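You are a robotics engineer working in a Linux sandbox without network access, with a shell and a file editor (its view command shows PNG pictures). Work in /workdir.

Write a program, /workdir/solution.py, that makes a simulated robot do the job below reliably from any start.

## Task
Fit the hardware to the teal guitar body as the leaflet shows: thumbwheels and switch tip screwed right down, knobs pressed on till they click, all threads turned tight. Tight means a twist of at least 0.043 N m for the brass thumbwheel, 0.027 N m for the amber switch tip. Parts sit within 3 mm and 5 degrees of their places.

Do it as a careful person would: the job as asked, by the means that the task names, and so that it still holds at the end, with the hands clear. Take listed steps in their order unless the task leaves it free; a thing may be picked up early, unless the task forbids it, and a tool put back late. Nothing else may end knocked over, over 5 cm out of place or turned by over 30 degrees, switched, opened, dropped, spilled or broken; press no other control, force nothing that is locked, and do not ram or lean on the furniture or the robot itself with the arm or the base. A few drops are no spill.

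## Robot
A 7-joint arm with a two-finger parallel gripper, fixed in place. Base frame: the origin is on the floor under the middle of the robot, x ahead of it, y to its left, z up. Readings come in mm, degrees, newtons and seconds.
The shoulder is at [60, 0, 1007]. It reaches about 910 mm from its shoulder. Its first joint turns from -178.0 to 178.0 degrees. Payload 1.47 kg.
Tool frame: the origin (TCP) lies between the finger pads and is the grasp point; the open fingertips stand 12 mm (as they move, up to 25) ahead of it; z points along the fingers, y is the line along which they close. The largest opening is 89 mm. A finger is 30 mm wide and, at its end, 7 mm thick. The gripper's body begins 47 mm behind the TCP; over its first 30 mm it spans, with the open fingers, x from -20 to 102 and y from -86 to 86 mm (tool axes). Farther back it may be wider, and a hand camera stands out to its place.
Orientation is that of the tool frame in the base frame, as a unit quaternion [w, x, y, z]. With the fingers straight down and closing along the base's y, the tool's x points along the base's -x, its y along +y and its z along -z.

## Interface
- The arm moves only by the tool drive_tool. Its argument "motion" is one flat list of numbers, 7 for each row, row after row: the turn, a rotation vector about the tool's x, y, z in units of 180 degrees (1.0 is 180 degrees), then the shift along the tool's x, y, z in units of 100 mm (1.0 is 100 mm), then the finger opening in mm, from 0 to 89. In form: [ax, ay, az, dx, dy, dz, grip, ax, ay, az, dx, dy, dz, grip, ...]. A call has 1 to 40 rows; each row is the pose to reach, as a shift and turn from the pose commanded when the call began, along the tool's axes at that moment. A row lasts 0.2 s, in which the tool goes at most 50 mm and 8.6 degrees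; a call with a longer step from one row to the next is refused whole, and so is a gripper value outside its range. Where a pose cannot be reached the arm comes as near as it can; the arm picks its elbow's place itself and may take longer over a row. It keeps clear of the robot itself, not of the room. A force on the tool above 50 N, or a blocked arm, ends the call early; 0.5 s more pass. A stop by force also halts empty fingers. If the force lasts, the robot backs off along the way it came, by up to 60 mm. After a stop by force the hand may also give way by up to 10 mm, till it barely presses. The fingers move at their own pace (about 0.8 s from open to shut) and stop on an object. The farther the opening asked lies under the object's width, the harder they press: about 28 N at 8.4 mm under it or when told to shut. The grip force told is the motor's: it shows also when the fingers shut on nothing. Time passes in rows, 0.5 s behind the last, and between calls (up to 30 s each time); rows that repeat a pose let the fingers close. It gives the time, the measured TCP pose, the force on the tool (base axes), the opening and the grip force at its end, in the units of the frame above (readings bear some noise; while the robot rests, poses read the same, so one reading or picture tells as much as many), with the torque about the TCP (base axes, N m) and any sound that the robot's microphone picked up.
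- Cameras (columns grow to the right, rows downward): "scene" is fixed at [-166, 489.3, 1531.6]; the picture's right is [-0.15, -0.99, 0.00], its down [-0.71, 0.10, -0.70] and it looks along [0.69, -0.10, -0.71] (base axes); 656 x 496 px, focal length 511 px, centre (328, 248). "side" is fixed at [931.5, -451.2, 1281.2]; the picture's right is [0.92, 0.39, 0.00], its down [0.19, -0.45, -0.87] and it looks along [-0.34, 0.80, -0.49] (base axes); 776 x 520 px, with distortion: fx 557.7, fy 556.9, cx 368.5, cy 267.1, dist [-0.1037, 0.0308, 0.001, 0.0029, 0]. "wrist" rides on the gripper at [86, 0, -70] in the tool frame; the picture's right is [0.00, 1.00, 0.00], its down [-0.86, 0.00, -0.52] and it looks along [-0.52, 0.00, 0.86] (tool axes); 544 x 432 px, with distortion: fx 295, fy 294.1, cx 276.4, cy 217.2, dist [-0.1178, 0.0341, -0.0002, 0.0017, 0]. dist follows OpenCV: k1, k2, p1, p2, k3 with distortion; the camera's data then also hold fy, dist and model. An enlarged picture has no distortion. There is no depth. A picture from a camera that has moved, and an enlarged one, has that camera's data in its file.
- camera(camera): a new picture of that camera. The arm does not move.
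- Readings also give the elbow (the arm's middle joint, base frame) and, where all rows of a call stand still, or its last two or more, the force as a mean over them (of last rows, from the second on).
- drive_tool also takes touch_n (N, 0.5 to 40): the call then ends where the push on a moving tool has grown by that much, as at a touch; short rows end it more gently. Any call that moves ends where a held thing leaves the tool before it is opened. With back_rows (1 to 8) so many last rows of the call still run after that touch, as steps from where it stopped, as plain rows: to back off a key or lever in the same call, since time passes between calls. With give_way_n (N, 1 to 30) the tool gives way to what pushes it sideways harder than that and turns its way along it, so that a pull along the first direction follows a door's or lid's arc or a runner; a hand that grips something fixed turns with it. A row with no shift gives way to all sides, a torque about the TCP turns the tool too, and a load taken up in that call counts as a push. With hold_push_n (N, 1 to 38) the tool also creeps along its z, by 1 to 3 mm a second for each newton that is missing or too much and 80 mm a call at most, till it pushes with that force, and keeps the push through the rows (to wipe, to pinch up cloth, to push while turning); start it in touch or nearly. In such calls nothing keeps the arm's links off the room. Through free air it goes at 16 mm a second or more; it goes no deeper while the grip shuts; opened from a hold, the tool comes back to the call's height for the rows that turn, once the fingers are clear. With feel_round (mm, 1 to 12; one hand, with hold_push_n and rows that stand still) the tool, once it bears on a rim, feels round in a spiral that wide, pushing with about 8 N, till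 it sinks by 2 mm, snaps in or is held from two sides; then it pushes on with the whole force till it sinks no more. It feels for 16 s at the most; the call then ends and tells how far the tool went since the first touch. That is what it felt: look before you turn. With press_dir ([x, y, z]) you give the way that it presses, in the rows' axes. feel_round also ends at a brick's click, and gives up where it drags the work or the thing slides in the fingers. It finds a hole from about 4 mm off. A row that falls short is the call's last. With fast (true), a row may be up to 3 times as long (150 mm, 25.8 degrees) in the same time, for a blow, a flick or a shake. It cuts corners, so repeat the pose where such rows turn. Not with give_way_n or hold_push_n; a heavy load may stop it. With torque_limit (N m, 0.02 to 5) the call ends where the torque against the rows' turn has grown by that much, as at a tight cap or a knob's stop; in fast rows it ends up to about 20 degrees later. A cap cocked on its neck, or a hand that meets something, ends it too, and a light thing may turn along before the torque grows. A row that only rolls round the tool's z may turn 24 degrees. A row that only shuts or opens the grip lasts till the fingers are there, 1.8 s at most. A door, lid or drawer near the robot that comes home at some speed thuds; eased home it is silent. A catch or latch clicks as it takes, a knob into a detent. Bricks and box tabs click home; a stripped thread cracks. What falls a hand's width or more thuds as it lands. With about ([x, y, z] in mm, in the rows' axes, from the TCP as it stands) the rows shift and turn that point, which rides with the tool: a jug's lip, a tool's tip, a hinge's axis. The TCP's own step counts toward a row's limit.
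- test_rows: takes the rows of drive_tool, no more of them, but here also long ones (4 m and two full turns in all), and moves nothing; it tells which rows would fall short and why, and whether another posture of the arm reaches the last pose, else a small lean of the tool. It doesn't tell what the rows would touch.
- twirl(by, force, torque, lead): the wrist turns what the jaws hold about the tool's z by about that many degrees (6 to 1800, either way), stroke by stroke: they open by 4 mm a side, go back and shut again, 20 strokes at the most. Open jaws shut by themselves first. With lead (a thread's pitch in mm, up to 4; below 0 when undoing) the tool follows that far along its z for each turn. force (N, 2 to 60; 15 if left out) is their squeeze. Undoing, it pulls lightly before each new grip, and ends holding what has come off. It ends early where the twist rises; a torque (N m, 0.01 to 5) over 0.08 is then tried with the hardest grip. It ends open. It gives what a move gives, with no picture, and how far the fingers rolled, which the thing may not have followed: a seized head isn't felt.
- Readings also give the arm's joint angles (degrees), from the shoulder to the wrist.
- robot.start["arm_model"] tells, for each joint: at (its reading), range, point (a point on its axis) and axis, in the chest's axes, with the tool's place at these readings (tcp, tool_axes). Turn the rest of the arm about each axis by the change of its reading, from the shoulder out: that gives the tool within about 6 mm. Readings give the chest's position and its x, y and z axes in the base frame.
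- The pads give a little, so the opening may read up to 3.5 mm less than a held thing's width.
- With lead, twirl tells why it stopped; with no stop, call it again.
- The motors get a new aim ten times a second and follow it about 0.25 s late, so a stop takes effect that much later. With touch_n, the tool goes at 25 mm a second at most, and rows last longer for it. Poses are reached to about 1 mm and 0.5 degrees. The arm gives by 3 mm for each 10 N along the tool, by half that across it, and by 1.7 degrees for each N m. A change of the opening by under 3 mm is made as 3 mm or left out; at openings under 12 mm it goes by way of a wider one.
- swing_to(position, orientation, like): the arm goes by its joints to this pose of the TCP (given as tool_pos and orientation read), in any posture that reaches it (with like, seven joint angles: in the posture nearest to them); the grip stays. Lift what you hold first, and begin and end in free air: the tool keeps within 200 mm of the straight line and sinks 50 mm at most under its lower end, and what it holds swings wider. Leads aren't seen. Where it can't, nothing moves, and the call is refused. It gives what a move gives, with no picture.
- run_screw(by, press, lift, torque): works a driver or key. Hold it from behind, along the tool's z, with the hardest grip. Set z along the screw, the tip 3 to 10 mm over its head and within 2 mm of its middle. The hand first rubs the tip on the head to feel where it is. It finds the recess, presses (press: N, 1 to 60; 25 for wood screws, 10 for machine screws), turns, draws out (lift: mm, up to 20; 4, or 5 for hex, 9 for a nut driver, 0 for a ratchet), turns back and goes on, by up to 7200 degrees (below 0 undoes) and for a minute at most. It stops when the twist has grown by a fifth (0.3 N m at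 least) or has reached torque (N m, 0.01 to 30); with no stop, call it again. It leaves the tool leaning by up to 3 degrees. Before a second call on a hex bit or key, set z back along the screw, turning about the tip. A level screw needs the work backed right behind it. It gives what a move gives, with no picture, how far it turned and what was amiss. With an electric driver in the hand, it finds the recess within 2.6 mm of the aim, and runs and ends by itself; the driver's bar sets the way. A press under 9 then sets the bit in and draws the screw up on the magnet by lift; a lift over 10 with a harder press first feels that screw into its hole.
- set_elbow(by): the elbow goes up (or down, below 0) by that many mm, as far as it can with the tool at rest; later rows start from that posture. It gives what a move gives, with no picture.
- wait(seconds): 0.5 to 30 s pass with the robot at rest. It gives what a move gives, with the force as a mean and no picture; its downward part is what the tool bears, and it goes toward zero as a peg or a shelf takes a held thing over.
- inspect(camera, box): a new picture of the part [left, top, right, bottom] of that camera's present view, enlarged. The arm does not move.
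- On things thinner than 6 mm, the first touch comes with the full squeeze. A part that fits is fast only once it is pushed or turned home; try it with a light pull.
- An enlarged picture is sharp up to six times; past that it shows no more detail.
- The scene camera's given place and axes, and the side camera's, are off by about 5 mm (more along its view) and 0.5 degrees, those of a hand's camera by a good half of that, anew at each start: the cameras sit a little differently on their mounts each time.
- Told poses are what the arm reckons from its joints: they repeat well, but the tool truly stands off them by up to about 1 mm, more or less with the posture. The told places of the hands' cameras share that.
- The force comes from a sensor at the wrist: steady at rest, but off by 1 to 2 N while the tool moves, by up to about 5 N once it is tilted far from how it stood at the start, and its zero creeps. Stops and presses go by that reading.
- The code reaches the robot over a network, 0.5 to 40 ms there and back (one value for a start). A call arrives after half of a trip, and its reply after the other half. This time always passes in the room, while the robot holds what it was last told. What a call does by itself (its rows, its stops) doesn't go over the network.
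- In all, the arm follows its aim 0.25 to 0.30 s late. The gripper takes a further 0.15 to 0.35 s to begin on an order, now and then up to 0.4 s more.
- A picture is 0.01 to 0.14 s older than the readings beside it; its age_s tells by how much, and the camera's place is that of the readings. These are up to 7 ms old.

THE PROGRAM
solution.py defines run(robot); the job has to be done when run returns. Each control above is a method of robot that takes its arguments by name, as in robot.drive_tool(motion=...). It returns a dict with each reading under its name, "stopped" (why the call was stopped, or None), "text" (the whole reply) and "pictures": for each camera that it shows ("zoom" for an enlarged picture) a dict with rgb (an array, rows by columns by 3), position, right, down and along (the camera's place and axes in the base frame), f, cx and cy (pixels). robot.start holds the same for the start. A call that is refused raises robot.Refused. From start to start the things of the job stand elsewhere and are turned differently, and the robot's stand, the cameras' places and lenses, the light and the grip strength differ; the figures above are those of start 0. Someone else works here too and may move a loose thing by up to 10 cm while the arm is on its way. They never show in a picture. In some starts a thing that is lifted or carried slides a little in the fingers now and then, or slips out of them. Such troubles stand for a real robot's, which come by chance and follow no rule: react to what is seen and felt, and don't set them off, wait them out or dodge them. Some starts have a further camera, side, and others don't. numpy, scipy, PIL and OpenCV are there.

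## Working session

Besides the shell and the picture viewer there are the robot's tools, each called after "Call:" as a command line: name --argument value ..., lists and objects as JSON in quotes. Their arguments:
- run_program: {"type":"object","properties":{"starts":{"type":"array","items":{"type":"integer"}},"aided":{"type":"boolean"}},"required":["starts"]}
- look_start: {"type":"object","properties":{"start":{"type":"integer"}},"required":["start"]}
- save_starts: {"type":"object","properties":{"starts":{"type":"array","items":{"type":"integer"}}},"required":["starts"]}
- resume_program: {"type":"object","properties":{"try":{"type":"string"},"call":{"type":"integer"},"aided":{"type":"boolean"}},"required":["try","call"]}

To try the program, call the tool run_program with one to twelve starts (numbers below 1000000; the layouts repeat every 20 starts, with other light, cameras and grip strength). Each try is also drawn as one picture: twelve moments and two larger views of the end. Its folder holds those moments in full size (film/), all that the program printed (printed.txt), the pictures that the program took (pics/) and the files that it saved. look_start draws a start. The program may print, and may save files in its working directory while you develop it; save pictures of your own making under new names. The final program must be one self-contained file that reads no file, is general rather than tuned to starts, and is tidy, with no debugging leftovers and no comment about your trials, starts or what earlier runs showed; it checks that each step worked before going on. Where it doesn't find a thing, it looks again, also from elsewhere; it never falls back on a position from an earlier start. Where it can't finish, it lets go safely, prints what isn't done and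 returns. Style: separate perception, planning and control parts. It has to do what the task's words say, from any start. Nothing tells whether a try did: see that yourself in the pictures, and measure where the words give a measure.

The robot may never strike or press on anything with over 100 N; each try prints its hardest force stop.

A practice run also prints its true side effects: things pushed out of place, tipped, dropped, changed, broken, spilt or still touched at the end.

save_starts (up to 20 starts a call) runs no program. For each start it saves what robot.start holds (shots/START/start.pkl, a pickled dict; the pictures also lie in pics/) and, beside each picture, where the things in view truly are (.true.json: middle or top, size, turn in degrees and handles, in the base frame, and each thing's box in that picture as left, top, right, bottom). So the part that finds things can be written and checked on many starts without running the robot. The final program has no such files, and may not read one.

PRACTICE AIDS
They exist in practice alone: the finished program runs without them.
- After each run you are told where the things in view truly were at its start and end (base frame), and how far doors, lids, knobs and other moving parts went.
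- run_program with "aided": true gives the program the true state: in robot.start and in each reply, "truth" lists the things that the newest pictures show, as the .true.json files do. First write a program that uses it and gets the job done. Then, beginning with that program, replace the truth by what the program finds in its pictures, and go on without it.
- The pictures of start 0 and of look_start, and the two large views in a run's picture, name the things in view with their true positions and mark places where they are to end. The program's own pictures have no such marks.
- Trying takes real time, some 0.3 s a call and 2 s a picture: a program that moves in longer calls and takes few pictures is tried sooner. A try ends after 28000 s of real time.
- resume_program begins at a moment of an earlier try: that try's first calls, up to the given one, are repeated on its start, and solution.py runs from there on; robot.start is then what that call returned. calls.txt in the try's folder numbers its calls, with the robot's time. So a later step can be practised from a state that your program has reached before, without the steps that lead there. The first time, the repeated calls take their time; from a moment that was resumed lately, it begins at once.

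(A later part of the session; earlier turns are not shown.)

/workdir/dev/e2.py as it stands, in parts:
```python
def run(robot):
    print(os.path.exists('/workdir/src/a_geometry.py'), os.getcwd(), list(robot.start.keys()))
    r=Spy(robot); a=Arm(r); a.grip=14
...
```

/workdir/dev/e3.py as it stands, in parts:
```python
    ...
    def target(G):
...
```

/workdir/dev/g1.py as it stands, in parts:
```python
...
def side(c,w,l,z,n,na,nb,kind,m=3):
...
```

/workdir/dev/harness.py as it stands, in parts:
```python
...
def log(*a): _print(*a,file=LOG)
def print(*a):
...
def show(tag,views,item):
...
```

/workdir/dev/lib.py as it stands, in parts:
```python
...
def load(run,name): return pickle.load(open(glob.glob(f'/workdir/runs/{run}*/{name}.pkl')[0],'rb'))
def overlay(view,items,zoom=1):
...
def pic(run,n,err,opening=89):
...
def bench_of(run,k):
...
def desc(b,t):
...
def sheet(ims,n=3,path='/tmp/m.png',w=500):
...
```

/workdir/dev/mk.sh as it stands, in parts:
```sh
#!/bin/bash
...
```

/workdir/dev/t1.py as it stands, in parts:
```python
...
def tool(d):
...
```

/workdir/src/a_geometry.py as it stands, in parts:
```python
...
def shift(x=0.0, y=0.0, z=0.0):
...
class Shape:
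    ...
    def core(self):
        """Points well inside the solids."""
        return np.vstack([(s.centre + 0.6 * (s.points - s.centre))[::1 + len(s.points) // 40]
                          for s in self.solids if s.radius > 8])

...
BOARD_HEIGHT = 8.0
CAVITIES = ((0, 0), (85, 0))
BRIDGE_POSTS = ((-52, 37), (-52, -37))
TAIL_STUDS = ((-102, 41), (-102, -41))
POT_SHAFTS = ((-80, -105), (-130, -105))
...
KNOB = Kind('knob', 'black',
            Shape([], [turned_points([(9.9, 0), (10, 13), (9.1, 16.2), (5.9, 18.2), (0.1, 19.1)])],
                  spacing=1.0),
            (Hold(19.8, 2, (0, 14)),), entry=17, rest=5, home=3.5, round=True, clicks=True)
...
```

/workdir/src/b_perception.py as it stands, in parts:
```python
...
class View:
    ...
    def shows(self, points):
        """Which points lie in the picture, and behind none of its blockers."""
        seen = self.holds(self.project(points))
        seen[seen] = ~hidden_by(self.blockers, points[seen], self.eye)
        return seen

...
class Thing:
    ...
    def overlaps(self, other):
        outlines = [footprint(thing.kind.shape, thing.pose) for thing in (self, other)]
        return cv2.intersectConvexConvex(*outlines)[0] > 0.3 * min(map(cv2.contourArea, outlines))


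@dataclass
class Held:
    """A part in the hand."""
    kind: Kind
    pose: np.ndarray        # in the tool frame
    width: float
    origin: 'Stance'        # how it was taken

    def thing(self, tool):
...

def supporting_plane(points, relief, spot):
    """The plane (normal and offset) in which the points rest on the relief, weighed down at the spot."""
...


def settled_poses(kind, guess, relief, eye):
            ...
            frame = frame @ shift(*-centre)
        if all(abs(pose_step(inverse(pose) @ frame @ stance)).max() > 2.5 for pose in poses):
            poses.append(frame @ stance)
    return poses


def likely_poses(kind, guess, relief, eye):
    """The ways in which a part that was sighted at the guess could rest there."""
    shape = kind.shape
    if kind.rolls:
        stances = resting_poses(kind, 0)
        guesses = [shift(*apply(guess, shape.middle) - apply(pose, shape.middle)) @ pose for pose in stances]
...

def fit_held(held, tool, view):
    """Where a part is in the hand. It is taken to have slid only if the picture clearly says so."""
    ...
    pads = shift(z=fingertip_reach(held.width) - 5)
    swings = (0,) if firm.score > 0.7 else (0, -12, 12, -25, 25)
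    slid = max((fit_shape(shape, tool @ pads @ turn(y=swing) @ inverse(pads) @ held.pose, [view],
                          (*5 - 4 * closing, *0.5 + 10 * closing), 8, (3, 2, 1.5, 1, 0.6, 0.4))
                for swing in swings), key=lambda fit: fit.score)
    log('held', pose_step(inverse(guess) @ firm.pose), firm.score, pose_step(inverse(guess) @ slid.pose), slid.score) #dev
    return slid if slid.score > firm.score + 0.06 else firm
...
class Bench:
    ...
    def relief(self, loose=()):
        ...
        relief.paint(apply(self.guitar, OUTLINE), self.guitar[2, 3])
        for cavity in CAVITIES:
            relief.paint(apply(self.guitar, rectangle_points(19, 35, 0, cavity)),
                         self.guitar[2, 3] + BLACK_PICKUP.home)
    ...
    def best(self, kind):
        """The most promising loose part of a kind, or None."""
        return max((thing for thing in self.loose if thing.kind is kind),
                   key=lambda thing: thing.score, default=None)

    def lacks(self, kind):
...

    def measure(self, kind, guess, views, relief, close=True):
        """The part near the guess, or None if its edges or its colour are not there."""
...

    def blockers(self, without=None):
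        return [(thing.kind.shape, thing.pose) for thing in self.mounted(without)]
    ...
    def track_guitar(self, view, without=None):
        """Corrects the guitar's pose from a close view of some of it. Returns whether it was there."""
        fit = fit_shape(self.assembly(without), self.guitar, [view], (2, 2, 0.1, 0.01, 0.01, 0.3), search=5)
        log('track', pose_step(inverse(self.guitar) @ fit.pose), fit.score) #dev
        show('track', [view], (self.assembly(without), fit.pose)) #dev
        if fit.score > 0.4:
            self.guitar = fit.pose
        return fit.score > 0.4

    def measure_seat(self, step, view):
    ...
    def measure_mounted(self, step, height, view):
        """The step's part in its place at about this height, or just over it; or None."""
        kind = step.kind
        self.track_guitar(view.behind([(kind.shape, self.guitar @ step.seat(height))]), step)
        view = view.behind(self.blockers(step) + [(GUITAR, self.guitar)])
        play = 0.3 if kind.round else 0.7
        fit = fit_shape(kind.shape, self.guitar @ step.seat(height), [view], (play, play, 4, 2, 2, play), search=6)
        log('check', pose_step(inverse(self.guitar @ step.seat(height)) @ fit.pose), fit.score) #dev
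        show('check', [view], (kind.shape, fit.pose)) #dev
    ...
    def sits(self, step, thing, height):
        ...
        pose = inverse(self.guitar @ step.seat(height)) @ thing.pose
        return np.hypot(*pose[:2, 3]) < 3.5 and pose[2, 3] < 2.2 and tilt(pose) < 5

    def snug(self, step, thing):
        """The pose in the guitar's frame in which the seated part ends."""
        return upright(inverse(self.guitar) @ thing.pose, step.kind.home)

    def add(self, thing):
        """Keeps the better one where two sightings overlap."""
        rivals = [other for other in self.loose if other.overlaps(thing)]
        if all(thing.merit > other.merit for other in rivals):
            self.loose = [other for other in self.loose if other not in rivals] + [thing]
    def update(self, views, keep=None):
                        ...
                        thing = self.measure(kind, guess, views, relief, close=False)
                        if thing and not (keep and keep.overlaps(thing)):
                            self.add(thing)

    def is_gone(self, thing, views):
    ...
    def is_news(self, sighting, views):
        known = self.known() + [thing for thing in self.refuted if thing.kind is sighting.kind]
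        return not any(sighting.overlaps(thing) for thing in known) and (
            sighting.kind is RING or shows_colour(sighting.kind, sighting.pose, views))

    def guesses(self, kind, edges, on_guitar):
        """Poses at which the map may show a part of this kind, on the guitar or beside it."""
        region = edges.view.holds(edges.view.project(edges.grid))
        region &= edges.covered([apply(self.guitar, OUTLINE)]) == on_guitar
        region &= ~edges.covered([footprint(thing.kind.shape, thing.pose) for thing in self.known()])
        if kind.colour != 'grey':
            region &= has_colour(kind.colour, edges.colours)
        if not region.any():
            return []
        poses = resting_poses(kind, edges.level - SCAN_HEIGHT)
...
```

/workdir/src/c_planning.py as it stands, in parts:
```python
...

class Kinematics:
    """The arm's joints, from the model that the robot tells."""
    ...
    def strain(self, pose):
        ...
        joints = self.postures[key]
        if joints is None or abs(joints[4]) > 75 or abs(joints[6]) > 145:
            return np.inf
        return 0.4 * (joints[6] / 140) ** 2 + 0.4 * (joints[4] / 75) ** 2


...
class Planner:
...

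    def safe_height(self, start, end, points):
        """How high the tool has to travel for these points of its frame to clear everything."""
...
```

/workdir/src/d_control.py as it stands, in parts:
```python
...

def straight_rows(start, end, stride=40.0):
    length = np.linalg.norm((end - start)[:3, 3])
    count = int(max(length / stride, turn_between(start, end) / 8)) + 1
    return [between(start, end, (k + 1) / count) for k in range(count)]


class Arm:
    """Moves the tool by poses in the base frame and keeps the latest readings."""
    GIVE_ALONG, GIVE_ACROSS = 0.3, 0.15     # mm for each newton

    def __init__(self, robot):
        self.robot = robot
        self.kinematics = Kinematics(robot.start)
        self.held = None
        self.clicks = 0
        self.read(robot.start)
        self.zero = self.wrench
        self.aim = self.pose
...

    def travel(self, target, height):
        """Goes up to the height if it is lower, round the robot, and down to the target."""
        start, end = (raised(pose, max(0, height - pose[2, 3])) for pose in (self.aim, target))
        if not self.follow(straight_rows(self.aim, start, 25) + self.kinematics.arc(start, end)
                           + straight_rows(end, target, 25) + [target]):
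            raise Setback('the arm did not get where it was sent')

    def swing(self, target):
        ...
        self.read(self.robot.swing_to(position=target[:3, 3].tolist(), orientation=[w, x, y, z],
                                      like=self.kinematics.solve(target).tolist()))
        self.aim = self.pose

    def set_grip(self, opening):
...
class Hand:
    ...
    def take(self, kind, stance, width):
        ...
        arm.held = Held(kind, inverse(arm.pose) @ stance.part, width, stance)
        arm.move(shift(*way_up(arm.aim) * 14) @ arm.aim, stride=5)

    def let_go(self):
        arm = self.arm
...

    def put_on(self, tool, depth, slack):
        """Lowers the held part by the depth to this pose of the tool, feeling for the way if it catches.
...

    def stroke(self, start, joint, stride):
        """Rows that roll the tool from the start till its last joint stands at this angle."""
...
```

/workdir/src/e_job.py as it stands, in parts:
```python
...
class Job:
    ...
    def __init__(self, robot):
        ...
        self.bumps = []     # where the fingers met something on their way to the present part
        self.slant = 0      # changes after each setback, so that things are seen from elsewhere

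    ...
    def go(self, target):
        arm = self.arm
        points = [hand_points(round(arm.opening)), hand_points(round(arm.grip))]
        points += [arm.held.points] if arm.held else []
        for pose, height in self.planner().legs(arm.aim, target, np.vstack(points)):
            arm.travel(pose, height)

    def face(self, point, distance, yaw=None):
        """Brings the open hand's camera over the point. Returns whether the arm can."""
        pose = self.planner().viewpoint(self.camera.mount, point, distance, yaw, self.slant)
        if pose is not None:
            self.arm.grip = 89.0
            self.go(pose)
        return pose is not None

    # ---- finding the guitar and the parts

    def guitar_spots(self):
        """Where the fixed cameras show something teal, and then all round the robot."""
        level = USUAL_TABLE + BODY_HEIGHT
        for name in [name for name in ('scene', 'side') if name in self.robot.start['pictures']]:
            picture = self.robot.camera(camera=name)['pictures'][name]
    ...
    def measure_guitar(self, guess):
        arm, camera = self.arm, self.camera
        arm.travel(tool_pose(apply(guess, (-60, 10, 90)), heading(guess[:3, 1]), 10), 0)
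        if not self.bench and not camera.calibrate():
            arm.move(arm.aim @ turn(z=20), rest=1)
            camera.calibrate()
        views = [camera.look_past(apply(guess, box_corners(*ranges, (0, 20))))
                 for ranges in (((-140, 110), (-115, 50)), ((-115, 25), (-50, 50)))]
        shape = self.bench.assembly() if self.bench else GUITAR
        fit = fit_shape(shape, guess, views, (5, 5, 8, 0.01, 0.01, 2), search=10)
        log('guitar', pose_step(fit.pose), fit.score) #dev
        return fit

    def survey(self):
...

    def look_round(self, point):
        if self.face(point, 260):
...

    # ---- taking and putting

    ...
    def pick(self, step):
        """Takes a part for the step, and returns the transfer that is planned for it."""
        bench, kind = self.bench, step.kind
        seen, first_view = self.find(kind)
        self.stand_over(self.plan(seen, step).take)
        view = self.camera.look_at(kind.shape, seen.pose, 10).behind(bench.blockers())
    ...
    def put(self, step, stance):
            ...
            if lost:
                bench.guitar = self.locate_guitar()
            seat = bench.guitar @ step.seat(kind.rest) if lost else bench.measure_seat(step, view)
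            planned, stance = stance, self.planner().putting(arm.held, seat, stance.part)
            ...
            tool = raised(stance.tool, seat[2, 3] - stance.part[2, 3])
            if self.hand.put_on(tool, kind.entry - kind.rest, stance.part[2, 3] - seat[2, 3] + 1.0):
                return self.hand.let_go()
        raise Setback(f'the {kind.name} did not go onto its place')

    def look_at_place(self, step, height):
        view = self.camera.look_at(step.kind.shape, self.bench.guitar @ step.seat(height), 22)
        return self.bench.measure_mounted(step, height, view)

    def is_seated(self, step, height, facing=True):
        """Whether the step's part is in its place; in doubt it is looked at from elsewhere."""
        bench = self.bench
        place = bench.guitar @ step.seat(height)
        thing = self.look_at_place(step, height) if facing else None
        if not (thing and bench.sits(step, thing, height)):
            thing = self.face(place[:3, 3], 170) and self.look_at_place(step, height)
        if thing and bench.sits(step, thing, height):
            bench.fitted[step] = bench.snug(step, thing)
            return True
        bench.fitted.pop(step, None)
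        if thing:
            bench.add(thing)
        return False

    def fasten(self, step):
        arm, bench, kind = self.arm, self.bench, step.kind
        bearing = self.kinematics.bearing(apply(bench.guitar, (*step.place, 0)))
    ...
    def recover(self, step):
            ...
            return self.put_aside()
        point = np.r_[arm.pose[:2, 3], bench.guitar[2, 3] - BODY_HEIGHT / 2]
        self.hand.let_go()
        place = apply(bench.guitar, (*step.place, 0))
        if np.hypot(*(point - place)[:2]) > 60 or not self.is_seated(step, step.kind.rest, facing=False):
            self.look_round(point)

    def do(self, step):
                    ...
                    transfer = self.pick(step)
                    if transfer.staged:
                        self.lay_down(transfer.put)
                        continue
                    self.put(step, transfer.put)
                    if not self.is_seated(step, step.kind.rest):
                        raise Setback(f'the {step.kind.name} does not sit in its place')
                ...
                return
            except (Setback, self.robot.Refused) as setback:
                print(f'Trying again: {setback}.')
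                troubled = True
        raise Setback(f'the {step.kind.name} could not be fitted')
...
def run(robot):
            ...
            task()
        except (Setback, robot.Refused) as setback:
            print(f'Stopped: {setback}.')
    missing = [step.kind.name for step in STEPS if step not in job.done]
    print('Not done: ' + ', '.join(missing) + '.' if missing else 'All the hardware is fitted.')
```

```bash
cd /workdir && cp -r src /workdir/src_v1 && python3 - <<'E'
import re
def sub(path, old, new, count=1):
    s=open(path).read()
    assert s.count(old)>=1, (path, old[:60])
    assert count!=1 or s.count(old)==1, ('multiple', path, old[:60])
    open(path,'w').write(s.replace(old,new))
A,B,C,D,E=[f'src/{n}.py' for n in ('a_geometry','b_perception','c_planning','d_control','e_job')]

# ---------- geometry
sub(A,'''        return np.vstack([(s.centre + 0.6 * (s.points - s.centre))[::1 + len(s.points) // 40]
                          for s in self.solids if s.radius > 8])''',
'''        return np.vstack([(s.centre + share * (s.points - s.centre))[::1 + len(s.points) // 16]
                          for s in self.solids if s.radius > 8 for share in (0.2, 0.4, 0.55, 0.7)])''')
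sub(A,'''            Shape([], [turned_points([(9.9, 0), (10, 13), (9.1, 16.2), (5.9, 18.2), (0.1, 19.1)])],
                  spacing=1.0),''',
'''            Shape([circle_points(9.45, 15.2)],
                  [turned_points([(10, 0), (10, 7.5), (9.45, 15.2), (8, 17), (5, 18.35), (0.1, 19.1)])],
                  spacing=1.0),''')
sub(A,'''CAVITIES = ((0, 0), (85, 0))
''','''CAVITIES = ((0, 0), (85, 0))
NECK_POCKET = rectangle_points(30, 27, -16, (155, 0))
''')

# ---------- perception
sub(B,'''        seen = self.holds(self.project(points))
        seen[seen] =''','''        local = apply(inverse(self.pose), points)
        seen = self.holds(self.pixels(local)) & (local[:, 2] > 20)
        seen[seen] =''')
sub(B,'''        return cv2.intersectConvexConvex(*outlines)[0] > 0.3 * min(map(cv2.contourArea, outlines))
''','''        return cv2.intersectConvexConvex(*outlines)[0] > 0.3 * min(map(cv2.contourArea, outlines))

    def coincides(self, other):
        return self.kind.shape.middle[2] == other.kind.shape.middle[2] and (
            np.linalg.norm((self.middle - other.middle)[:2]) < 5)

    def rivals(self, other):
        """Whether only one of the two can be real. Two clear sightings may lie on one another."""
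        clear = self.kind is not other.kind and min(self.score, other.score) > 0.75
        return self.coincides(other) or self.overlaps(other) and not clear
''')
sub(B,'''def supporting_plane(points''','''def leaning_poses(kind, heights):
    """Ways in which a part may have landed on something, with its middle at these heights."""
    leans = ((0, 0), (17, 0), (-17, 0), (0, 22), (0, -22))
    middle = kind.shape.middle
    return [shift(z=height) @ shift(*-pose[:3, 3]) @ pose @ turn(*lean) @ shift(*-middle)
            for pose in resting_poses(kind, 0) for lean in leans for height in heights]


def supporting_plane(points''')
sub(B,'''        if all(abs(pose_step(inverse(pose) @ frame @ stance)).max() > 2.5 for pose in poses):
            poses.append(frame @ stance)
    return poses
''','''        if all(abs(pose_step(inverse(pose) @ frame @ stance)).max() > 2.5 for pose in poses):
            poses.append(frame @ stance)
    return poses


def level_pose(kind, guess, level, eye):
    """The pose upright on this level that looks as the guess does from the eye."""
    middle = on_level(eye, apply(guess, kind.shape.middle), level + kind.shape.middle[2])
    return shift(*middle[:2], level) @ turn(z=heading(guess[:3, 0]))
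''')
sub(B,'''def fit_held(held, tool, view):''','''def fit_freely(kind, guess, views, close):
    """The fit of a part that may lean in any way."""
    doubt = (4, 4, 4, 12, 12, 0.01 if kind.round else 5)
    fit = fit_shape(kind.shape, guess, views, doubt, 6.0, (4, 3, 2, 1.3, 0.8, 0.5))
    return refit_each(kind.shape, fit, views) if close and len(views) > 1 else fit


def fit_held(held, tool, view):''')
sub(B,'''    swings = (0,) if firm.score > 0.7 else (0, -12, 12, -25, 25)
    slid = max((fit_shape(shape, tool @ pads @ turn(y=swing) @ inverse(pads) @ held.pose, [view],
                          (*5 - 4 * closing, *0.5 + 10 * closing), 8, (3, 2, 1.5, 1, 0.6, 0.4))
                for swing in swings), key=lambda fit: fit.score)
''','''    slides = [np.eye(4)]
    if firm.score < 0.7:
        slides += [turn(y=swing) for swing in (-12, 12, -25, 25)] + [shift(x=-10), shift(x=10), shift(z=7)]
    slid = max((fit_shape(shape, tool @ pads @ slide @ inverse(pads) @ held.pose, [view],
                          (*5 - 4 * closing, *0.5 + 10 * closing), 8, (3, 2, 1.5, 1, 0.6, 0.4))
                for slide in slides), key=lambda fit: fit.score)
''')
sub(B,'''        for cavity in CAVITIES:
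            relief.paint(''','''        relief.paint(apply(self.guitar, NECK_POCKET), self.guitar[2, 3] + NECK_POCKET[0, 2])
        for cavity in CAVITIES:
            relief.paint(''')
sub(B,'''        """The most promising loose part of a kind, or None."""
        return max((thing for thing in self.loose if thing.kind is kind),
                   key=lambda thing: thing.score, default=None)
''','''        """The most promising loose part of a kind, or None. One on the guitar may be in the way."""
        return max((thing for thing in self.loose if thing.kind is kind), default=None,
                   key=lambda thing: thing.score + 0.4 * (thing.middle[2] > self.guitar[2, 3]))
''')
s=open(B).read()
i=s.index('    def measure(self, kind, guess, views, relief, close=True):'); j=s.index('    def blockers(self, without=None):')
s=s[:i]+'''    def levels(self, kind, guess):
        """The heights at which a part near the guess could stand upright."""
        middle = apply(guess, kind.shape.middle)
        places = [apply(self.guitar, (*step.place, 0)) for step in STEPS if step.kind is kind]
        if min(np.hypot(*(place - middle)[:2]) for place in places) < 15:
            return [self.guitar[2, 3] + kind.rest]
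        if middle[2] > self.guitar[2, 3] - 5:
            return []
        return [self.rack_level(kind)] * bool(kind.rack) + [self.table + BOARD_HEIGHT] * (not kind.round)

    def measure(self, kind, guess, views, relief, close=True):
        """The part near the guess, or None if its edges or its colour are not there."""
        eye = views[-1].eye
        starts = [level_pose(kind, guess, level, eye) for level in self.levels(kind, guess)]
        fit = fit_part(kind, starts + likely_poses(kind, guess, relief, eye), views, close)
        if close and fit.score < 0.85:
            free = fit_freely(kind, guess, views, close)
            fit = free if free.score > max(fit.score + 0.1, 0.6) else fit
        return self.sighting(kind, fit, views)

    def sighting(self, kind, fit, views):
        score = fit.score - 0.3 * max(0.0, 0.9 - fit.seen)
        good = score > kind.least_score and shows_colour(kind, fit.pose, views)
        return Thing(kind, fit.pose, score) if good else None

'''+s[j:]
open(B,'w').write(s)
sub(B,'''        fit = fit_shape(self.assembly(without), self.guitar, [view], (2, 2, 0.1, 0.01, 0.01, 0.3), search=5)
''','''        fit = fit_shape(self.assembly(without), self.guitar, [view], (2, 2, 0.1, 0.01, 0.01, 0.3), search=5)
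        near = np.linalg.norm((fit.pose - self.guitar)[:3, 3]) < 3
''')
sub(B,'''        if fit.score > 0.4:
            self.guitar = fit.pose
        return fit.score > 0.4
''','''        if fit.score > 0.5:
            self.guitar = fit.pose
        return fit.score > 0.5 and near
''')
sub(B,'''"""Corrects the guitar's pose from a close view of some of it. Returns whether it was there."""''',
 '''"""Corrects the guitar's pose from a close view. Returns whether it was about where it had been."""''')
sub(B,'''        kind = step.kind
        self.track_guitar(view.behind([(kind.shape, self.guitar @ step.seat(height))]), step)
        view = view.behind(self.blockers(step) + [(GUITAR, self.guitar)])
        play = 0.3 if kind.round else 0.7
        fit = fit_shape(kind.shape, self.guitar @ step.seat(height), [view], (play, play, 4, 2, 2, play), search=6)
''','''        kind = step.kind
        view = view.behind(self.blockers(step) + [(GUITAR, self.guitar)])
        doubt = (0.3, 0.3, 4, 0.3, 0.3, 0.01) if kind.round else (0.7, 0.7, 4, 2, 2, 0.7)
        fit = fit_shape(kind.shape, self.guitar @ step.seat(height), [view], doubt, search=6)
''')
sub(B,'''        return np.hypot(*pose[:2, 3]) < 3.5 and pose[2, 3] < 2.2 and tilt(pose) < 5
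''','''        square = step.kind.round or tilt(pose) < 5 and abs(wrap(heading(pose[:3, 0]), 180)) < 5
        return np.hypot(*pose[:2, 3]) < 3.5 and pose[2, 3] < 2.2 and square
''')
sub(B,'''        return upright(inverse(self.guitar) @ thing.pose, step.kind.home)
''','''        seat, play = step.seat(step.kind.home), 0.0 if step.kind.round else 1.0
        pose = inverse(self.guitar @ seat) @ thing.pose
        x, y, yaw = np.clip([*pose[:2, 3], wrap(heading(pose[:3, 0]), 180)], -play, play)
        return seat @ shift(x, y) @ turn(z=yaw)
''')
sub(B,'''        """Keeps the better one where two sightings overlap."""
        rivals = [other for other in self.loose if other.overlaps(thing)]
''','''        """Keeps the better one where two sightings are rivals."""
        rivals = [other for other in self.loose if other.rivals(thing)]
''')
sub(B,'''                        if thing and not (keep and keep.overlaps(thing)):
                            self.add(thing)
''','''                        if thing and not self.is_refuted(thing) and not (keep and keep.rivals(thing)):
                            self.add(thing)

    def seek(self, kind, view):
        """Searches the view for a part of this kind that may lean on anything."""
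        view = view.behind(self.blockers())
        relief, top = self.relief(self.loose), self.guitar[2, 3]
        for on_guitar, heights in ((True, (top + 6, top + 18)), (False, (top - 34, top - 22))):
            edges = EdgeMap(view, np.mean(heights), 1.5)
            region = self.region(kind, edges, on_guitar)
            poses = leaning_poses(kind, heights)
            for guess in edges.scan(kind.shape, poses, 8, 8, 2, region) if region.any() else ():
                thing = self.measure(kind, guess, [view], relief)
                log('   seek', Thing(kind, guess), thing) #dev
                if thing and not self.is_refuted(thing) and not any(map(thing.coincides, self.mounted())):
                    self.add(thing)
''')
sub(B,'''        known = self.known() + [thing for thing in self.refuted if thing.kind is sighting.kind]
        return not any(sighting.overlaps(thing) for thing in known) and (
            sighting.kind is RING or shows_colour(sighting.kind, sighting.pose, views))

    def guesses(self, kind, edges, on_guitar):
        """Poses at which the map may show a part of this kind, on the guitar or beside it."""
        region = edges.view.holds(edges.view.project(edges.grid))
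        region &= edges.covered([apply(self.guitar, OUTLINE)]) == on_guitar
        region &= ~edges.covered([footprint(thing.kind.shape, thing.pose) for thing in self.known()])
        if kind.colour != 'grey':
            region &= has_colour(kind.colour, edges.colours)
        if not region.any():
''','''        return not any(map(sighting.overlaps, self.known())) and (
            sighting.kind is RING or shows_colour(sighting.kind, sighting.pose, views))

    def is_refuted(self, thing):
        return any(other.kind is thing.kind and other.overlaps(thing) and thing.score < other.score + 0.1
                   for other in self.refuted)

    def region(self, kind, edges, on_guitar):
        """The cells of the map, on the guitar or beside it, at which a part's middle could be."""
        region = edges.view.holds(edges.view.project(edges.grid))
        region &= edges.covered([apply(self.guitar, OUTLINE)]) == on_guitar
        return region if kind.colour == 'grey' else region & has_colour(kind.colour, edges.colours)

    def guesses(self, kind, edges, on_guitar):
        """Poses at which the map may show a part of this kind that lies level and free."""
        region = self.region(kind, edges, on_guitar)
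        region &= ~edges.covered([footprint(thing.kind.shape, thing.pose) for thing in self.known()])
        if not region.any():
''')

# ---------- planning
sub(C,'''        if joints is None or abs(joints[4]) > 75 or abs(joints[6]) > 145:
            return np.inf
        return 0.4 * (joints[6] / 140) ** 2 + 0.4 * (joints[4] / 75) ** 2
''','''        if joints is None or abs(joints[4]) > 75 or joints[5] < 10 or abs(joints[6]) > 145:
            return np.inf
        return 0.4 * (joints[6] / 140) ** 2 + 0.4 * (joints[4] / 75) ** 2 + max(0, 25 - joints[5]) / 50

    def elbow_sag(self, joints):
        """How far the elbow stands beside the upright plane through the shoulder and the wrist."""
        _, (_, shoulder, _, elbow, _, wrist, _), _ = self.forward(joints)
        return abs((elbow - shoulder) @ unit(np.cross(wrist - shoulder, (0, 0, 1))))
''')
sub(C,'''class Kinematics:''','''def straight_rows(start, end, stride=40.0):
    length = np.linalg.norm((end - start)[:3, 3])
    count = int(max(length / stride, turn_between(start, end) / 8)) + 1
    return [between(start, end, (k + 1) / count) for k in range(count)]


def thinned(poses, stride=38.0):
    """Rows along a finely sampled way, after its first pose."""
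    rows = [poses[0]]
    for pose, following in zip(poses[1:], poses[2:]):
        if np.linalg.norm((following - rows[-1])[:3, 3]) > stride or turn_between(rows[-1], following) > 8:
            rows.append(pose)
    return rows[1:] + poses[-1:]


class Kinematics:''')
s=open(C).read()
i=s.index('    def safe_height(self')
s=s[:i]+'''    def leg(self, start, end, points):
        """Rows round the robot that rise as far as these points of the tool's frame need to clear things."""
        poses = [start] + self.kinematics.arc(start, end, 10)
        levels = np.array([pose[2, 3] for pose in poses])
        needed = levels + [10 - self.relief.clearance(apply(pose, points), 6) for pose in poses]
        apart = 10 * abs(np.arange(len(poses))[:, None] - np.arange(len(poses)))
        ramps = (needed - np.maximum(0, apart - 20)).max(1)
        heights = np.minimum(np.maximum.accumulate(ramps), np.maximum.accumulate(ramps[::-1])[::-1])
        poses = [raised(pose, max(0, rise)) for pose, rise in zip(poses, heights - levels)]
        return straight_rows(start, poses[0], 25) + thinned(poses) + straight_rows(poses[-1], end, 25)

    def way(self, start, end, points):
        """Rows from start to end. What is tall or far out is passed on the robot's side."""
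        def trouble(rows):
            climb = max(row[2, 3] for row in rows) - max(start[2, 3], end[2, 3])
            return max(0, climb - 100) + 20 * sum(self.kinematics.strain(row) == np.inf for row in rows[1:-1])

        direct = self.leg(start, end, points)
        if not trouble(direct):
            return direct
        stops = [start, *map(self.kinematics.drawn_in, (start, end)), end]
        for k in (1, 2):
            stops[k] = raised(stops[k], max(0, 10 - self.relief.clearance(apply(stops[k], points), 6)))
        return min(direct, [row for a, b in zip(stops, stops[1:]) for row in self.leg(a, b, points)],
                   key=trouble)
'''
open(C,'w').write(s)

# ---------- control
sub(D,'''def straight_rows(start, end, stride=40.0):
    length = np.linalg.norm((end - start)[:3, 3])
    count = int(max(length / stride, turn_between(start, end) / 8)) + 1
    return [between(start, end, (k + 1) / count) for k in range(count)]


''','')
sub(D,'''    def travel(self, target, height):
        """Goes up to the height if it is lower, round the robot, and down to the target."""
        start, end = (raised(pose, max(0, height - pose[2, 3])) for pose in (self.aim, target))
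        if not self.follow(straight_rows(self.aim, start, 25) + self.kinematics.arc(start, end)
                           + straight_rows(end, target, 25) + [target]):
            raise Setback('the arm did not get where it was sent')
''','''    def travel(self, rows):
        if not self.follow(rows + rows[-1:]):
            self.cramped = True
            raise Setback('the arm did not get where it was sent')

    def raise_elbow(self):
        for _ in range(3):
            if self.kinematics.elbow_sag(self.joints) < 120:
                break
            reply = self.read(self.robot.set_elbow(by=300))
            self.aim = self.pose
            if reply['stopped'] or 'out of reach' in reply['text']:
                break
''')
sub(D,'''        self.clicks = 0
        self.read(robot.start)''','''        self.clicks = 0
        self.cramped = False    # a move fell short, and the posture has not been renewed since
        self.read(robot.start)''')
sub(D,'''                                      like=self.kinematics.solve(target).tolist()))
        self.aim = self.pose
''','''                                      like=self.kinematics.solve(target).tolist()))
        self.aim, self.cramped = self.pose, False
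''')
sub(D,'''        arm = self.arm
        if not arm.move(tool, stride=4, rest=1, touch_n=4):''','''        arm = self.arm
        arm.tare()
        if not arm.move(tool, stride=4, rest=1, touch_n=4):''')
sub(D,'''        arm.move(shift(*way_up(arm.aim) * 14) @ arm.aim, stride=5)

''','''        self.lift()

    def lift(self):
        """Draws the held part up, unless it is stuck and would take the guitar along."""
        arm = self.arm
        start = arm.aim
        for height in (7, 16):
            arm.move(shift(*way_up(start) * height) @ start, stride=4, rest=2)
            if arm.load[2] < -7:
                arm.move(start, stride=3, rest=2)
                self.let_go()
                raise Setback('the part is stuck')

''')
s=open(D).read()
i=s.index('    def put_on(self'); j=s.index('    def stroke(self')
s=s[:i]+'''    def feel(self):
        """Searches for the way in with a part that stands on a rim or a post."""
        arm = self.arm
        arm.follow([arm.aim] * 3, hold_push_n=8, feel_round=4, press_dir=(-arm.aim[2, :3]).tolist())

    def push(self):
        """Pushes a part that has entered, and lets its guides lead the hand."""
        arm = self.arm
        arm.follow([arm.aim] * 8, hold_push_n=8, give_way_n=1, press_dir=(-arm.aim[2, :3]).tolist())

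    def rub(self):
        """Circles a little under a light load, so that a part slips off a ledge."""
        arm = self.arm
        part = arm.aim @ arm.held.pose
        middle = shift(*part[:3, 3] + (0, 0, (arm.load[2] - 3) * arm.GIVE_ALONG))
        rows = [middle @ turn(z=twist) @ shift(*offset) @ shift(*-part[:3, 3]) @ arm.aim
                for twist in (0.6, -0.6) for offset in circle_points(1.2, 0, count=8)]
        arm.follow(rows + [middle @ shift(*-part[:3, 3]) @ arm.aim] * 2)

    def put_on(self, tool, depth, slack):
        """Lowers the held part by the depth to this pose of the tool, and helps it on if it catches.

        Returns the height that is left; up to the slack counts as none.
        """
        arm = self.arm
        above = raised(tool, depth + 3)
        arm.move(above, stride=10, rest=2)
        arm.settle(above)
        arm.tare()
        left = self.sink(tool[2, 3])
        log('left', left, 'slack', slack) #dev
        remedies = ((self.rub, self.push) if left < 3.5 else
                    (self.push, self.feel, self.push) if left < depth - 1.7 else
                    (self.feel, self.push, self.feel))
        for remedy in remedies:
            if left > slack:
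                remedy()
                arm.move(raised(arm.aim, 1.5), rest=2)
                left = self.sink(tool[2, 3])
                log('left after', remedy.__name__, left) #dev
        return left

'''+s[j:]
s=s.replace("Returns the height that is left; up to the slack counts as none.","Returns the height that is left. Up to the slack, it needs no help.")
open(D,'w').write(s)

# ---------- job
sub(E,'''        arm = self.arm
        points = [hand_points(round(arm.opening)), hand_points(round(arm.grip))]
        points += [arm.held.points] if arm.held else []
        for pose, height in self.planner().legs(arm.aim, target, np.vstack(points)):
            arm.travel(pose, height)

    def face(self, point, distance, yaw=None):
        """Brings the open hand's camera over the point. Returns whether the arm can."""
        pose = self.planner().viewpoint(self.camera.mount, point, distance, yaw, self.slant)
''','''        arm = self.arm
        if arm.cramped or abs(arm.joints[4]) > 110:
            self.unwind()
        arm.raise_elbow()
        points = [hand_points(round(arm.opening)), hand_points(round(arm.grip))]
        points += [arm.held.points] if arm.held else []
        arm.travel(self.planner().way(arm.aim, target, np.vstack(points)))

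    def unwind(self):
        """Brings the arm back to its usual posture, high over the table."""
        arm = self.arm
        arm.move(raised(arm.aim, 40), stride=20)
        high = raised(self.kinematics.drawn_in(arm.aim), max(0, USUAL_TABLE + 260 - arm.aim[2, 3]))
        arm.move(high, stride=30)
        arm.swing(tool_pose(high[:3, 3], self.kinematics.bearing(high[:3, 3]), 15))

    def face(self, point, distance, yaw=None, slant=0):
        """Brings the open hand's camera over the point. Returns whether the arm can."""
        pose = self.planner().viewpoint(self.camera.mount, point, distance, yaw, self.slant + slant)
''')
sub(E,'''        arm.travel(tool_pose(apply(guess, (-60, 10, 90)), heading(guess[:3, 1]), 10), 0)
        if not self.bench and not camera.calibrate():
            arm.move(arm.aim @ turn(z=20), rest=1)
            camera.calibrate()
''','''        pose = tool_pose(apply(guess, (-60, 10, 90)), heading(guess[:3, 1]), 10)
        if self.bench:
            self.go(pose)
        else:
            arm.travel(self.kinematics.arc(arm.aim, pose))
            if not camera.calibrate():
                arm.move(arm.aim @ turn(z=20), rest=1)
                camera.calibrate()
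''')
sub(E,'''        fit = fit_shape(shape, guess, views, (5, 5, 8, 0.01, 0.01, 2), search=10)
        log('guitar', pose_step(fit.pose), fit.score) #dev
        return fit
''','''        fit = fit_shape(shape, guess, views, (5, 5, 8, 0.01, 0.01, 2), search=12)
        log('guitar', pose_step(fit.pose), fit.score) #dev
        return fit

    def relocate_guitar(self):
        fit = self.measure_guitar(self.bench.guitar)
        self.bench.guitar = fit.pose if fit.score > 0.55 else self.locate_guitar()
''')
s=open(E).read()
i=s.index('    def look_round(self'); j=s.index('    # ---- taking and putting')
s=s[:i]+'''    def look_round(self, point, kind, slant=0):
        """Notes the parts round the point, and searches hard for a missing one of this kind."""
        if self.face(point, 260, slant=slant):
            view = self.camera.look_ahead()
            self.bench.update([view])
            if self.bench.lacks(kind):
                self.bench.seek(kind, view)
            log('round', point, self.bench) #dev

    def examine(self, thing):
        """Looks at a part from close by. Returns it as measured, with the picture, or None."""
        bench, found, view = self.bench, None, None
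        for slant in range(1 + (thing.score > bench.SURE)):
            if not found and self.face(thing.middle, 220, slant=slant):
                view = self.camera.look_at(thing.kind.shape, thing.pose, 10).behind(bench.blockers())
                found = bench.measure(thing.kind, thing.pose, [view], bench.relief())
                log('examine', thing, found) #dev
                show('examine', [view], found) #dev
                found = found if found and found.score > 0.55 else None
        bench.loose = [other for other in bench.loose if other is not thing and not (found and found.rivals(other))]
        bench.refuted += [] if found else [thing]
        if view:
            bench.update([self.camera.look_ahead()], keep=found)
        return found and (found, view)

    def find(self, kind):
        """A loose part of this kind that has just been seen from close by, with that picture."""
        bench = self.bench
        spots = [apply(bench.guitar, (*spot, -BODY_HEIGHT / 2)) for spot in self.SEARCH_SPOTS]
        for _ in range(len(spots) + 1):
            while bench.best(kind):
                self.last_seen = bench.best(kind).middle
                sighting = self.examine(bench.best(kind))
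                if sighting:
                    return sighting
            spots.sort(key=lambda spot: -np.linalg.norm(spot - self.last_seen))
            if spots:
                self.look_round(spots.pop(), kind)
        bench.refuted.clear()
        raise Setback(f'no {kind.name} is to be seen')

'''+s[j:]
open(E,'w').write(s)
sub(E,'''        self.slant = 0      # changes after''','''        self.last_seen = self.arm.pose[:3, 3]   # where the search for a part begins
        self.slant = 0      # changes after''')
sub(E,'''        """Takes a part for the step, and returns the transfer that is planned for it."""
        bench, kind = self.bench, step.kind
        seen, first_view = self.find(kind)
''','''        """Takes a part for the step and returns its transfer; None if it lies in its place already."""
        bench, kind = self.bench, step.kind
        seen, first_view = self.find(kind)
        if bench.sits(step, seen, kind.rest):
            bench.loose.remove(seen)
            return None
''')
sub(E,'''                bench.guitar = self.locate_guitar()
            seat =''','''                self.relocate_guitar()
            seat =''')
sub(E,'''            if self.hand.put_on(tool, kind.entry - kind.rest, stance.part[2, 3] - seat[2, 3] + 1.0):
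                return self.hand.let_go()
''','''            proud = max(0, stance.part[2, 3] - seat[2, 3] - stance.clearance)   # the fingertips land first
            if self.hand.put_on(tool, kind.entry - kind.rest, proud + 1.1) < proud + 2.2:
                return self.hand.let_go()
            self.hand.lift()
''')
s=open(E).read()
i=s.index('    def look_at_place(self'); j=s.index('        if thing and bench.sits(step, thing, height):\n            bench.fitted')
s=s[:i]+'''    def look_at_place(self, step, height):
        """The part at the step's place as seen from here, or None; and whether the guitar was there."""
        bench, shape = self.bench, step.kind.shape
        view = self.camera.look_at(shape, bench.guitar @ step.seat(height), 22)
        there = bench.track_guitar(view.behind([(shape, bench.guitar @ step.seat(height))]), step)
        return bench.measure_mounted(step, height, view), there

    def is_seated(self, step, height, facing=True):
        """Whether the step's part is in its place; in doubt it is looked at from elsewhere."""
        bench = self.bench
        thing, there = self.look_at_place(step, height) if facing else (None, True)
        for _ in range(2):
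            if thing and bench.sits(step, thing, height):
                break
            if not there:
                self.relocate_guitar()
            if self.face(apply(bench.guitar, (*step.place, height)), 170):
                thing, there = self.look_at_place(step, height)
            if there:
                break
'''+s[j:]
open(E,'w').write(s)
sub(E,'''        point = np.r_[arm.pose[:2, 3], bench.guitar[2, 3] - BODY_HEIGHT / 2]
        self.hand.let_go()
        place = apply(bench.guitar, (*step.place, 0))
        if np.hypot(*(point - place)[:2]) > 60 or not self.is_seated(step, step.kind.rest, facing=False):
            self.look_round(point)
''','''        self.last_seen = np.r_[arm.pose[:2, 3], bench.guitar[2, 3] - BODY_HEIGHT / 2]
        self.hand.let_go()
        near = np.hypot(*(self.last_seen - apply(bench.guitar, (*step.place, 0)))[:2]) < 60
        if not (near and self.is_seated(step, step.kind.rest, facing=False)):
            self.look_round(self.last_seen, step.kind)
            if bench.lacks(step.kind):
                self.look_round(self.last_seen, step.kind, slant=1)
''')
sub(E,'''                    if transfer.staged:
                        self.lay_down(transfer.put)
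                        continue
                    self.put(step, transfer.put)
''','''                    if transfer and transfer.staged:
                        self.lay_down(transfer.put)
                        continue
                    if transfer:
                        self.put(step, transfer.put)
''')
sub(E,'''            except (Setback, self.robot.Refused) as setback:
                print(f'Trying again: {setback}.')
''','''            except Exception as setback:
                print(f'Trying again: {setback}.')
                log('' if isinstance(setback, Setback) else 'FAULT ' + traceback.format_exc()) #dev
''')
sub(E,'''        except (Setback, robot.Refused) as setback:
            print(f'Stopped: {setback}.')
''','''        except Exception as setback:
            print(f'Stopped: {setback}.')
            log('' if isinstance(setback, Setback) else 'FAULT ' + traceback.format_exc()) #dev
''')
E
dev/mk.sh && echo ok && grep -n "^round" runs/021_start41/log.txt | head -5 | cut -c1-200; dev/L 021_start41 228 240 200 -q | cut -c1-260; dev/L 021_start46 176 192 200 -q | cut -c1-260
```

```text
ok
352:round [ 534.9  -354.3   760.71] ring(306.6,-99.3,-30.3 t0 s0.79) ring(398.0,-119.0,-30.2 t0 s0.85) tip(343.4,-130.5,-27.6 t90 s0.64) bridg(-306.9,58.9,-26.9 t0 s0.69) tailp(-301.9,104.9,-27.5 t0 s
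372:round [ 535.5  -355.3   760.71] ring(306.6,-99.3,-30.3 t0 s0.79) ring(398.0,-119.0,-30.2 t0 s0.85) tip(343.4,-130.5,-27.6 t90 s0.64) bridg(-306.9,58.9,-26.9 t0 s0.69) tailp(-301.9,104.9,-27.5 t0 s
476:round [419.8    1.6  760.68] ring(305.7,-101.8,-30.2 t0 s0.79) bridg(-307.2,58.8,-26.8 t0 s0.69) tailp(-302.0,104.8,-27.4 t0 s0.71) knob(-318.4,-32.3,-24.2 t0 s0.79) knob(-354.6,-26.0,-24.2 t0 s0.
505:round [ 340.2  -307.7   760.59] bridg(-307.2,58.8,-26.8 t0 s0.69) tailp(-302.0,104.8,-27.4 t0 s0.71) knob(-318.4,-32.3,-24.2 t0 s0.79) knob(-354.6,-26.0,-24.2 t0 s0.88) tip(-244.7,-30.2,-27.7 t91 
723:round [378.22 106.85 759.62] bridg(-310.4,67.2,-25.8 t0 s0.69) tailp(-305.6,113.3,-26.5 t0 s0.71) knob(-320.7,-24.0,-23.3 t0 s0.79) knob(-357.0,-18.1,-23.3 t0 s0.88) tip(-247.1,-21.2,-26.8 t91 s0.
!!! Trying again: the part slipped out of the fingers. @ 230
===== pickup ring (0, 0)
round [ 340.2 -307.7 760.59] bridg(-307.2,58.8,-26.8 t0 s0.69) tailp(-302.0,104.8,-27.4 t0 s0.71) knob(-318.4,-32.3,-24.2 t0 s0.79) knob(-354.6,-26.0,-24.2 t0 s0.88) tip(-244.7,-30.2,-27.7 t91 s0.87) 
examine ring(304.8,-102.5,-30.1 t0 s0.80) ring(304.7,-102.3,-30.2 t0 s0.94)
plan w47 f1.5 c1.6 o59/59 p-0/0 r-56/-2 at [ 340.3 -307.18 772.23]
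measured ring(305.7,-102.4,-29.8 t0 s0.97)
plan w47 f1.5 c1.4 o59/59 p0/0 r-56/-2 at [ 340.18 -308.25 772.62]
  T 176 pickup 576,229,789 y-43 t10
[176] drive 3r g32.0 hold_push_n=8 feel_round=4 t372.6 p[572.9,226.1,810.5] F[1.0,-6.1,7.3] T-0.39 w37.9/17.0 ['the tool went since the first touch: [-2.1, -3.1, -3.8]']
[178] drive 3r g32.0 touch_n=5 t374.9 p[572.8,225.9,810.5] F[-2.2,-2.2,0.5] T-0.06 w37.9/16.7 ['stopped in row 3: touch']
left after feeling -0.02
track [-2. 1.09 0. 0. -0. 0.01] 0.48
check [ 1.1 -0.19 4.1 2.28 2.51 0.59] 0.37
track [ 0.16 -0.06 -0. 0. -0. 0.01] 0.38
check [ 0.98 -0.18 3.87 0.81 2.61 0.56] 0.55
!!! Trying again: the gold pickup does not sit in its place. @ 184
===== gold pickup (85, 0)
track [-0.06 -0.08 -0. 0. 0. 0.06] 0.61
check [ 1.25 -0.32 3.78 2.61 2.92 0.03] 0.41
round [542.7 217.6 760.93] ring(297.5,-53.4,-30.2 t0 s0.88) ring(377.3,-57.1,-30.2 t0 s0.86) bridg(-317.4,54.6,-26.7 t0 s0.77) tailp(-230.8,69.6,-30.7 t20 s0.87) knob(-308.9,-37.1,-24.3 t0 s1.00) tip(
examine pickug(88.3,-10.5,1.2 t0 s0.68) None
```

```bash
cd /workdir && for r in 021_start41 021_start46 021_start45; do grep -E "^STATE" runs/$r/log.txt | tr '\n' ' ' | cut -c1-250; echo; done; dev/L 021_start41 213 233 150 | grep -E "  T |round|inspect|!!!" | cut -c1-330; grep inspect runs/021_start41/calls.txt | awk '$1>213 && $1<240{printf "%s ",$1}'; echo; grep inspect runs/021_start46/calls.txt | awk '$1>178 && $1<200{printf "%s ",$1}'; echo;  grep inspect runs/021_start45/calls.txt | awk '$1>188 && $1<230{printf "%s ",$1}'
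```

```text
STATE 0 call 27 cpu 20 STATE 1 call 82 cpu 21 STATE 2 call 130 cpu 23 STATE 3 call 157 cpu 24 STATE 4 call 205 cpu 27 STATE 5 call 566 cpu 106 

STATE 0 call 18 cpu 22 STATE 1 call 69 cpu 23 STATE 2 call 120 cpu 25 STATE 3 call 148 cpu 26 STATE 4 call 430 cpu 120 STATE 5 call 454 cpu 122 STATE 6 call 478 cpu 123 STATE 7 call 502 cpu 125 STATE 8 call 543 cpu 128 STATE 9 call 581 cpu 130 

STATE 0 call 18 cpu 29 STATE 1 call 74 cpu 30 STATE 2 call 125 cpu 32 STATE 3 call 150 cpu 34 STATE 4 call 172 cpu 37 STATE 5 call 192 cpu 38 STATE 6 call 261 cpu 53 STATE 7 call 285 cpu 55 STATE 8 call 321 cpu 57 STATE 9 call 367 cpu 65 STATE 10 cal

  T 214 ring 324,-399,766 y-170 t0
  T 215 ring 418,-3,798 y-89 t16
!!! Trying again: the part slipped out of the fingers. @ 215
round [419.8 1.6 760.68] ring(305.7,-101.8,-30.2 t0 s0.79) bridg(-307.2,58.8,-26.8 t0 s0.69) tailp(-302.0,104.8,-27.4 t0 s0.71) knob(-318.4,-32.3,-24.
!!! Trying again: the part slipped out of the fingers. @ 230
round [ 340.2 -307.7 760.59] bridg(-307.2,58.8,-26.8 t0 s0.69) tailp(-302.0,104.8,-27.4 t0 s0.71) knob(-318.4,-32.3,-24.2 t0 s0.79) knob(-354.6,-26.0,
219 221 223 224 226 234 236 237 239 
182 184 188 190 192 193 195 197 199 
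192 194 195 197 199 201 203 205 207 209 213 217 219 221 223 225 227 
```

```bash
cd /workdir && cat > dev/t34.py <<'E'
exec(open('/workdir/dev/lib.py').read())
ims=[]
for run,k,call,kind,drop in (('021_start41',4,219,RING,(398,-119)),('021_start46',3,190,GOLD_PICKUP,None),('021_start45',5,195,RING,None)):
    b=bench_of(run,k); v=pic(run,call,b.error)
    if drop: b.loose=[t for t in b.loose if np.hypot(*(apply(inverse(b.guitar),t.middle)[:2]-drop))>20]
    else: b.loose=[t for t in b.loose if t.kind is not kind]
    log=lambda *a:print('  ',desc(b,a[1]),desc(b,a[2]))
    t0=time.time(); b.seek(kind,v); print(run,round(time.time()-t0,1),[desc(b,t) for t in b.loose if t.kind is kind])
    ims.append(overlay(v,[(kind.shape,t.pose) for t in b.loose if t.kind is kind]))
sheet(ims)
E
python3 dev/t34.py
```

```text
   pickup ring(7.9,-14.5,6.0 t22 s1.00) pickup ring(7.6,-13.7,10.5 t19 s0.65)
   pickup ring(6.6,-6.7,6.0 t17 s1.00) None
   pickup ring(6.1,-22.3,6.0 t17 s1.00) pickup ring(5.0,-13.2,16.0 t16 s0.90)
   pickup ring(7.4,-30.1,6.0 t17 s1.00) pickup ring(5.6,-13.1,16.6 t18 s0.61)
   pickup ring(5.4,1.2,6.0 t22 s1.00) pickup ring(5.0,-13.2,16.1 t17 s0.90)
   pickup ring(0.2,-12.7,6.0 t22 s1.00) None
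   pickup ring(13.1,-0.7,6.0 t22 s1.00) pickup ring(4.9,-12.5,16.6 t16 s0.80)
   pickup ring(5.6,-37.8,6.0 t17 s1.00) NoneTraceback (most recent call last):
  File "/workdir/dev/t34.py", line 8, in <module>
    t0=time.time(); b.seek(kind,v); print(run,round(time.time()-t0,1),[desc(b,t) for t in b.loose if t.kind is kind])
                    ~~~~~~^^^^^^^^
  File "/workdir/src/b_perception.py", line 691, in seek
    thing = self.measure(kind, guess, [view], relief)
  File "/workdir/src/b_perception.py", line 593, in measure
    starts = [level_pose(kind, guess, level, eye) for level in self.levels(kind, guess)]
                                                               ~~~~~~~~~~~^^^^^^^^^^^^^
  File "/workdir/src/b_perception.py", line 588, in levels
    return [self.rack_level(kind)] * bool(kind.rack) + [self.table + BOARD_HEIGHT] * (not kind.round)
            ~~~~~~~~~~~~~~~^^^^^^
  File "/workdir/src/b_perception.py", line 563, in rack_level
    return self.table + BOARD_HEIGHT + kind.rack_height
                                       ^^^^^^^^^^^^^^^^
  File "/workdir/src/a_geometry.py", line 345, in rack_height
    return -self.rack[0][:, 2].min()
            ~~~~~~~~~^^^
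IndexError: tuple index out of range
```

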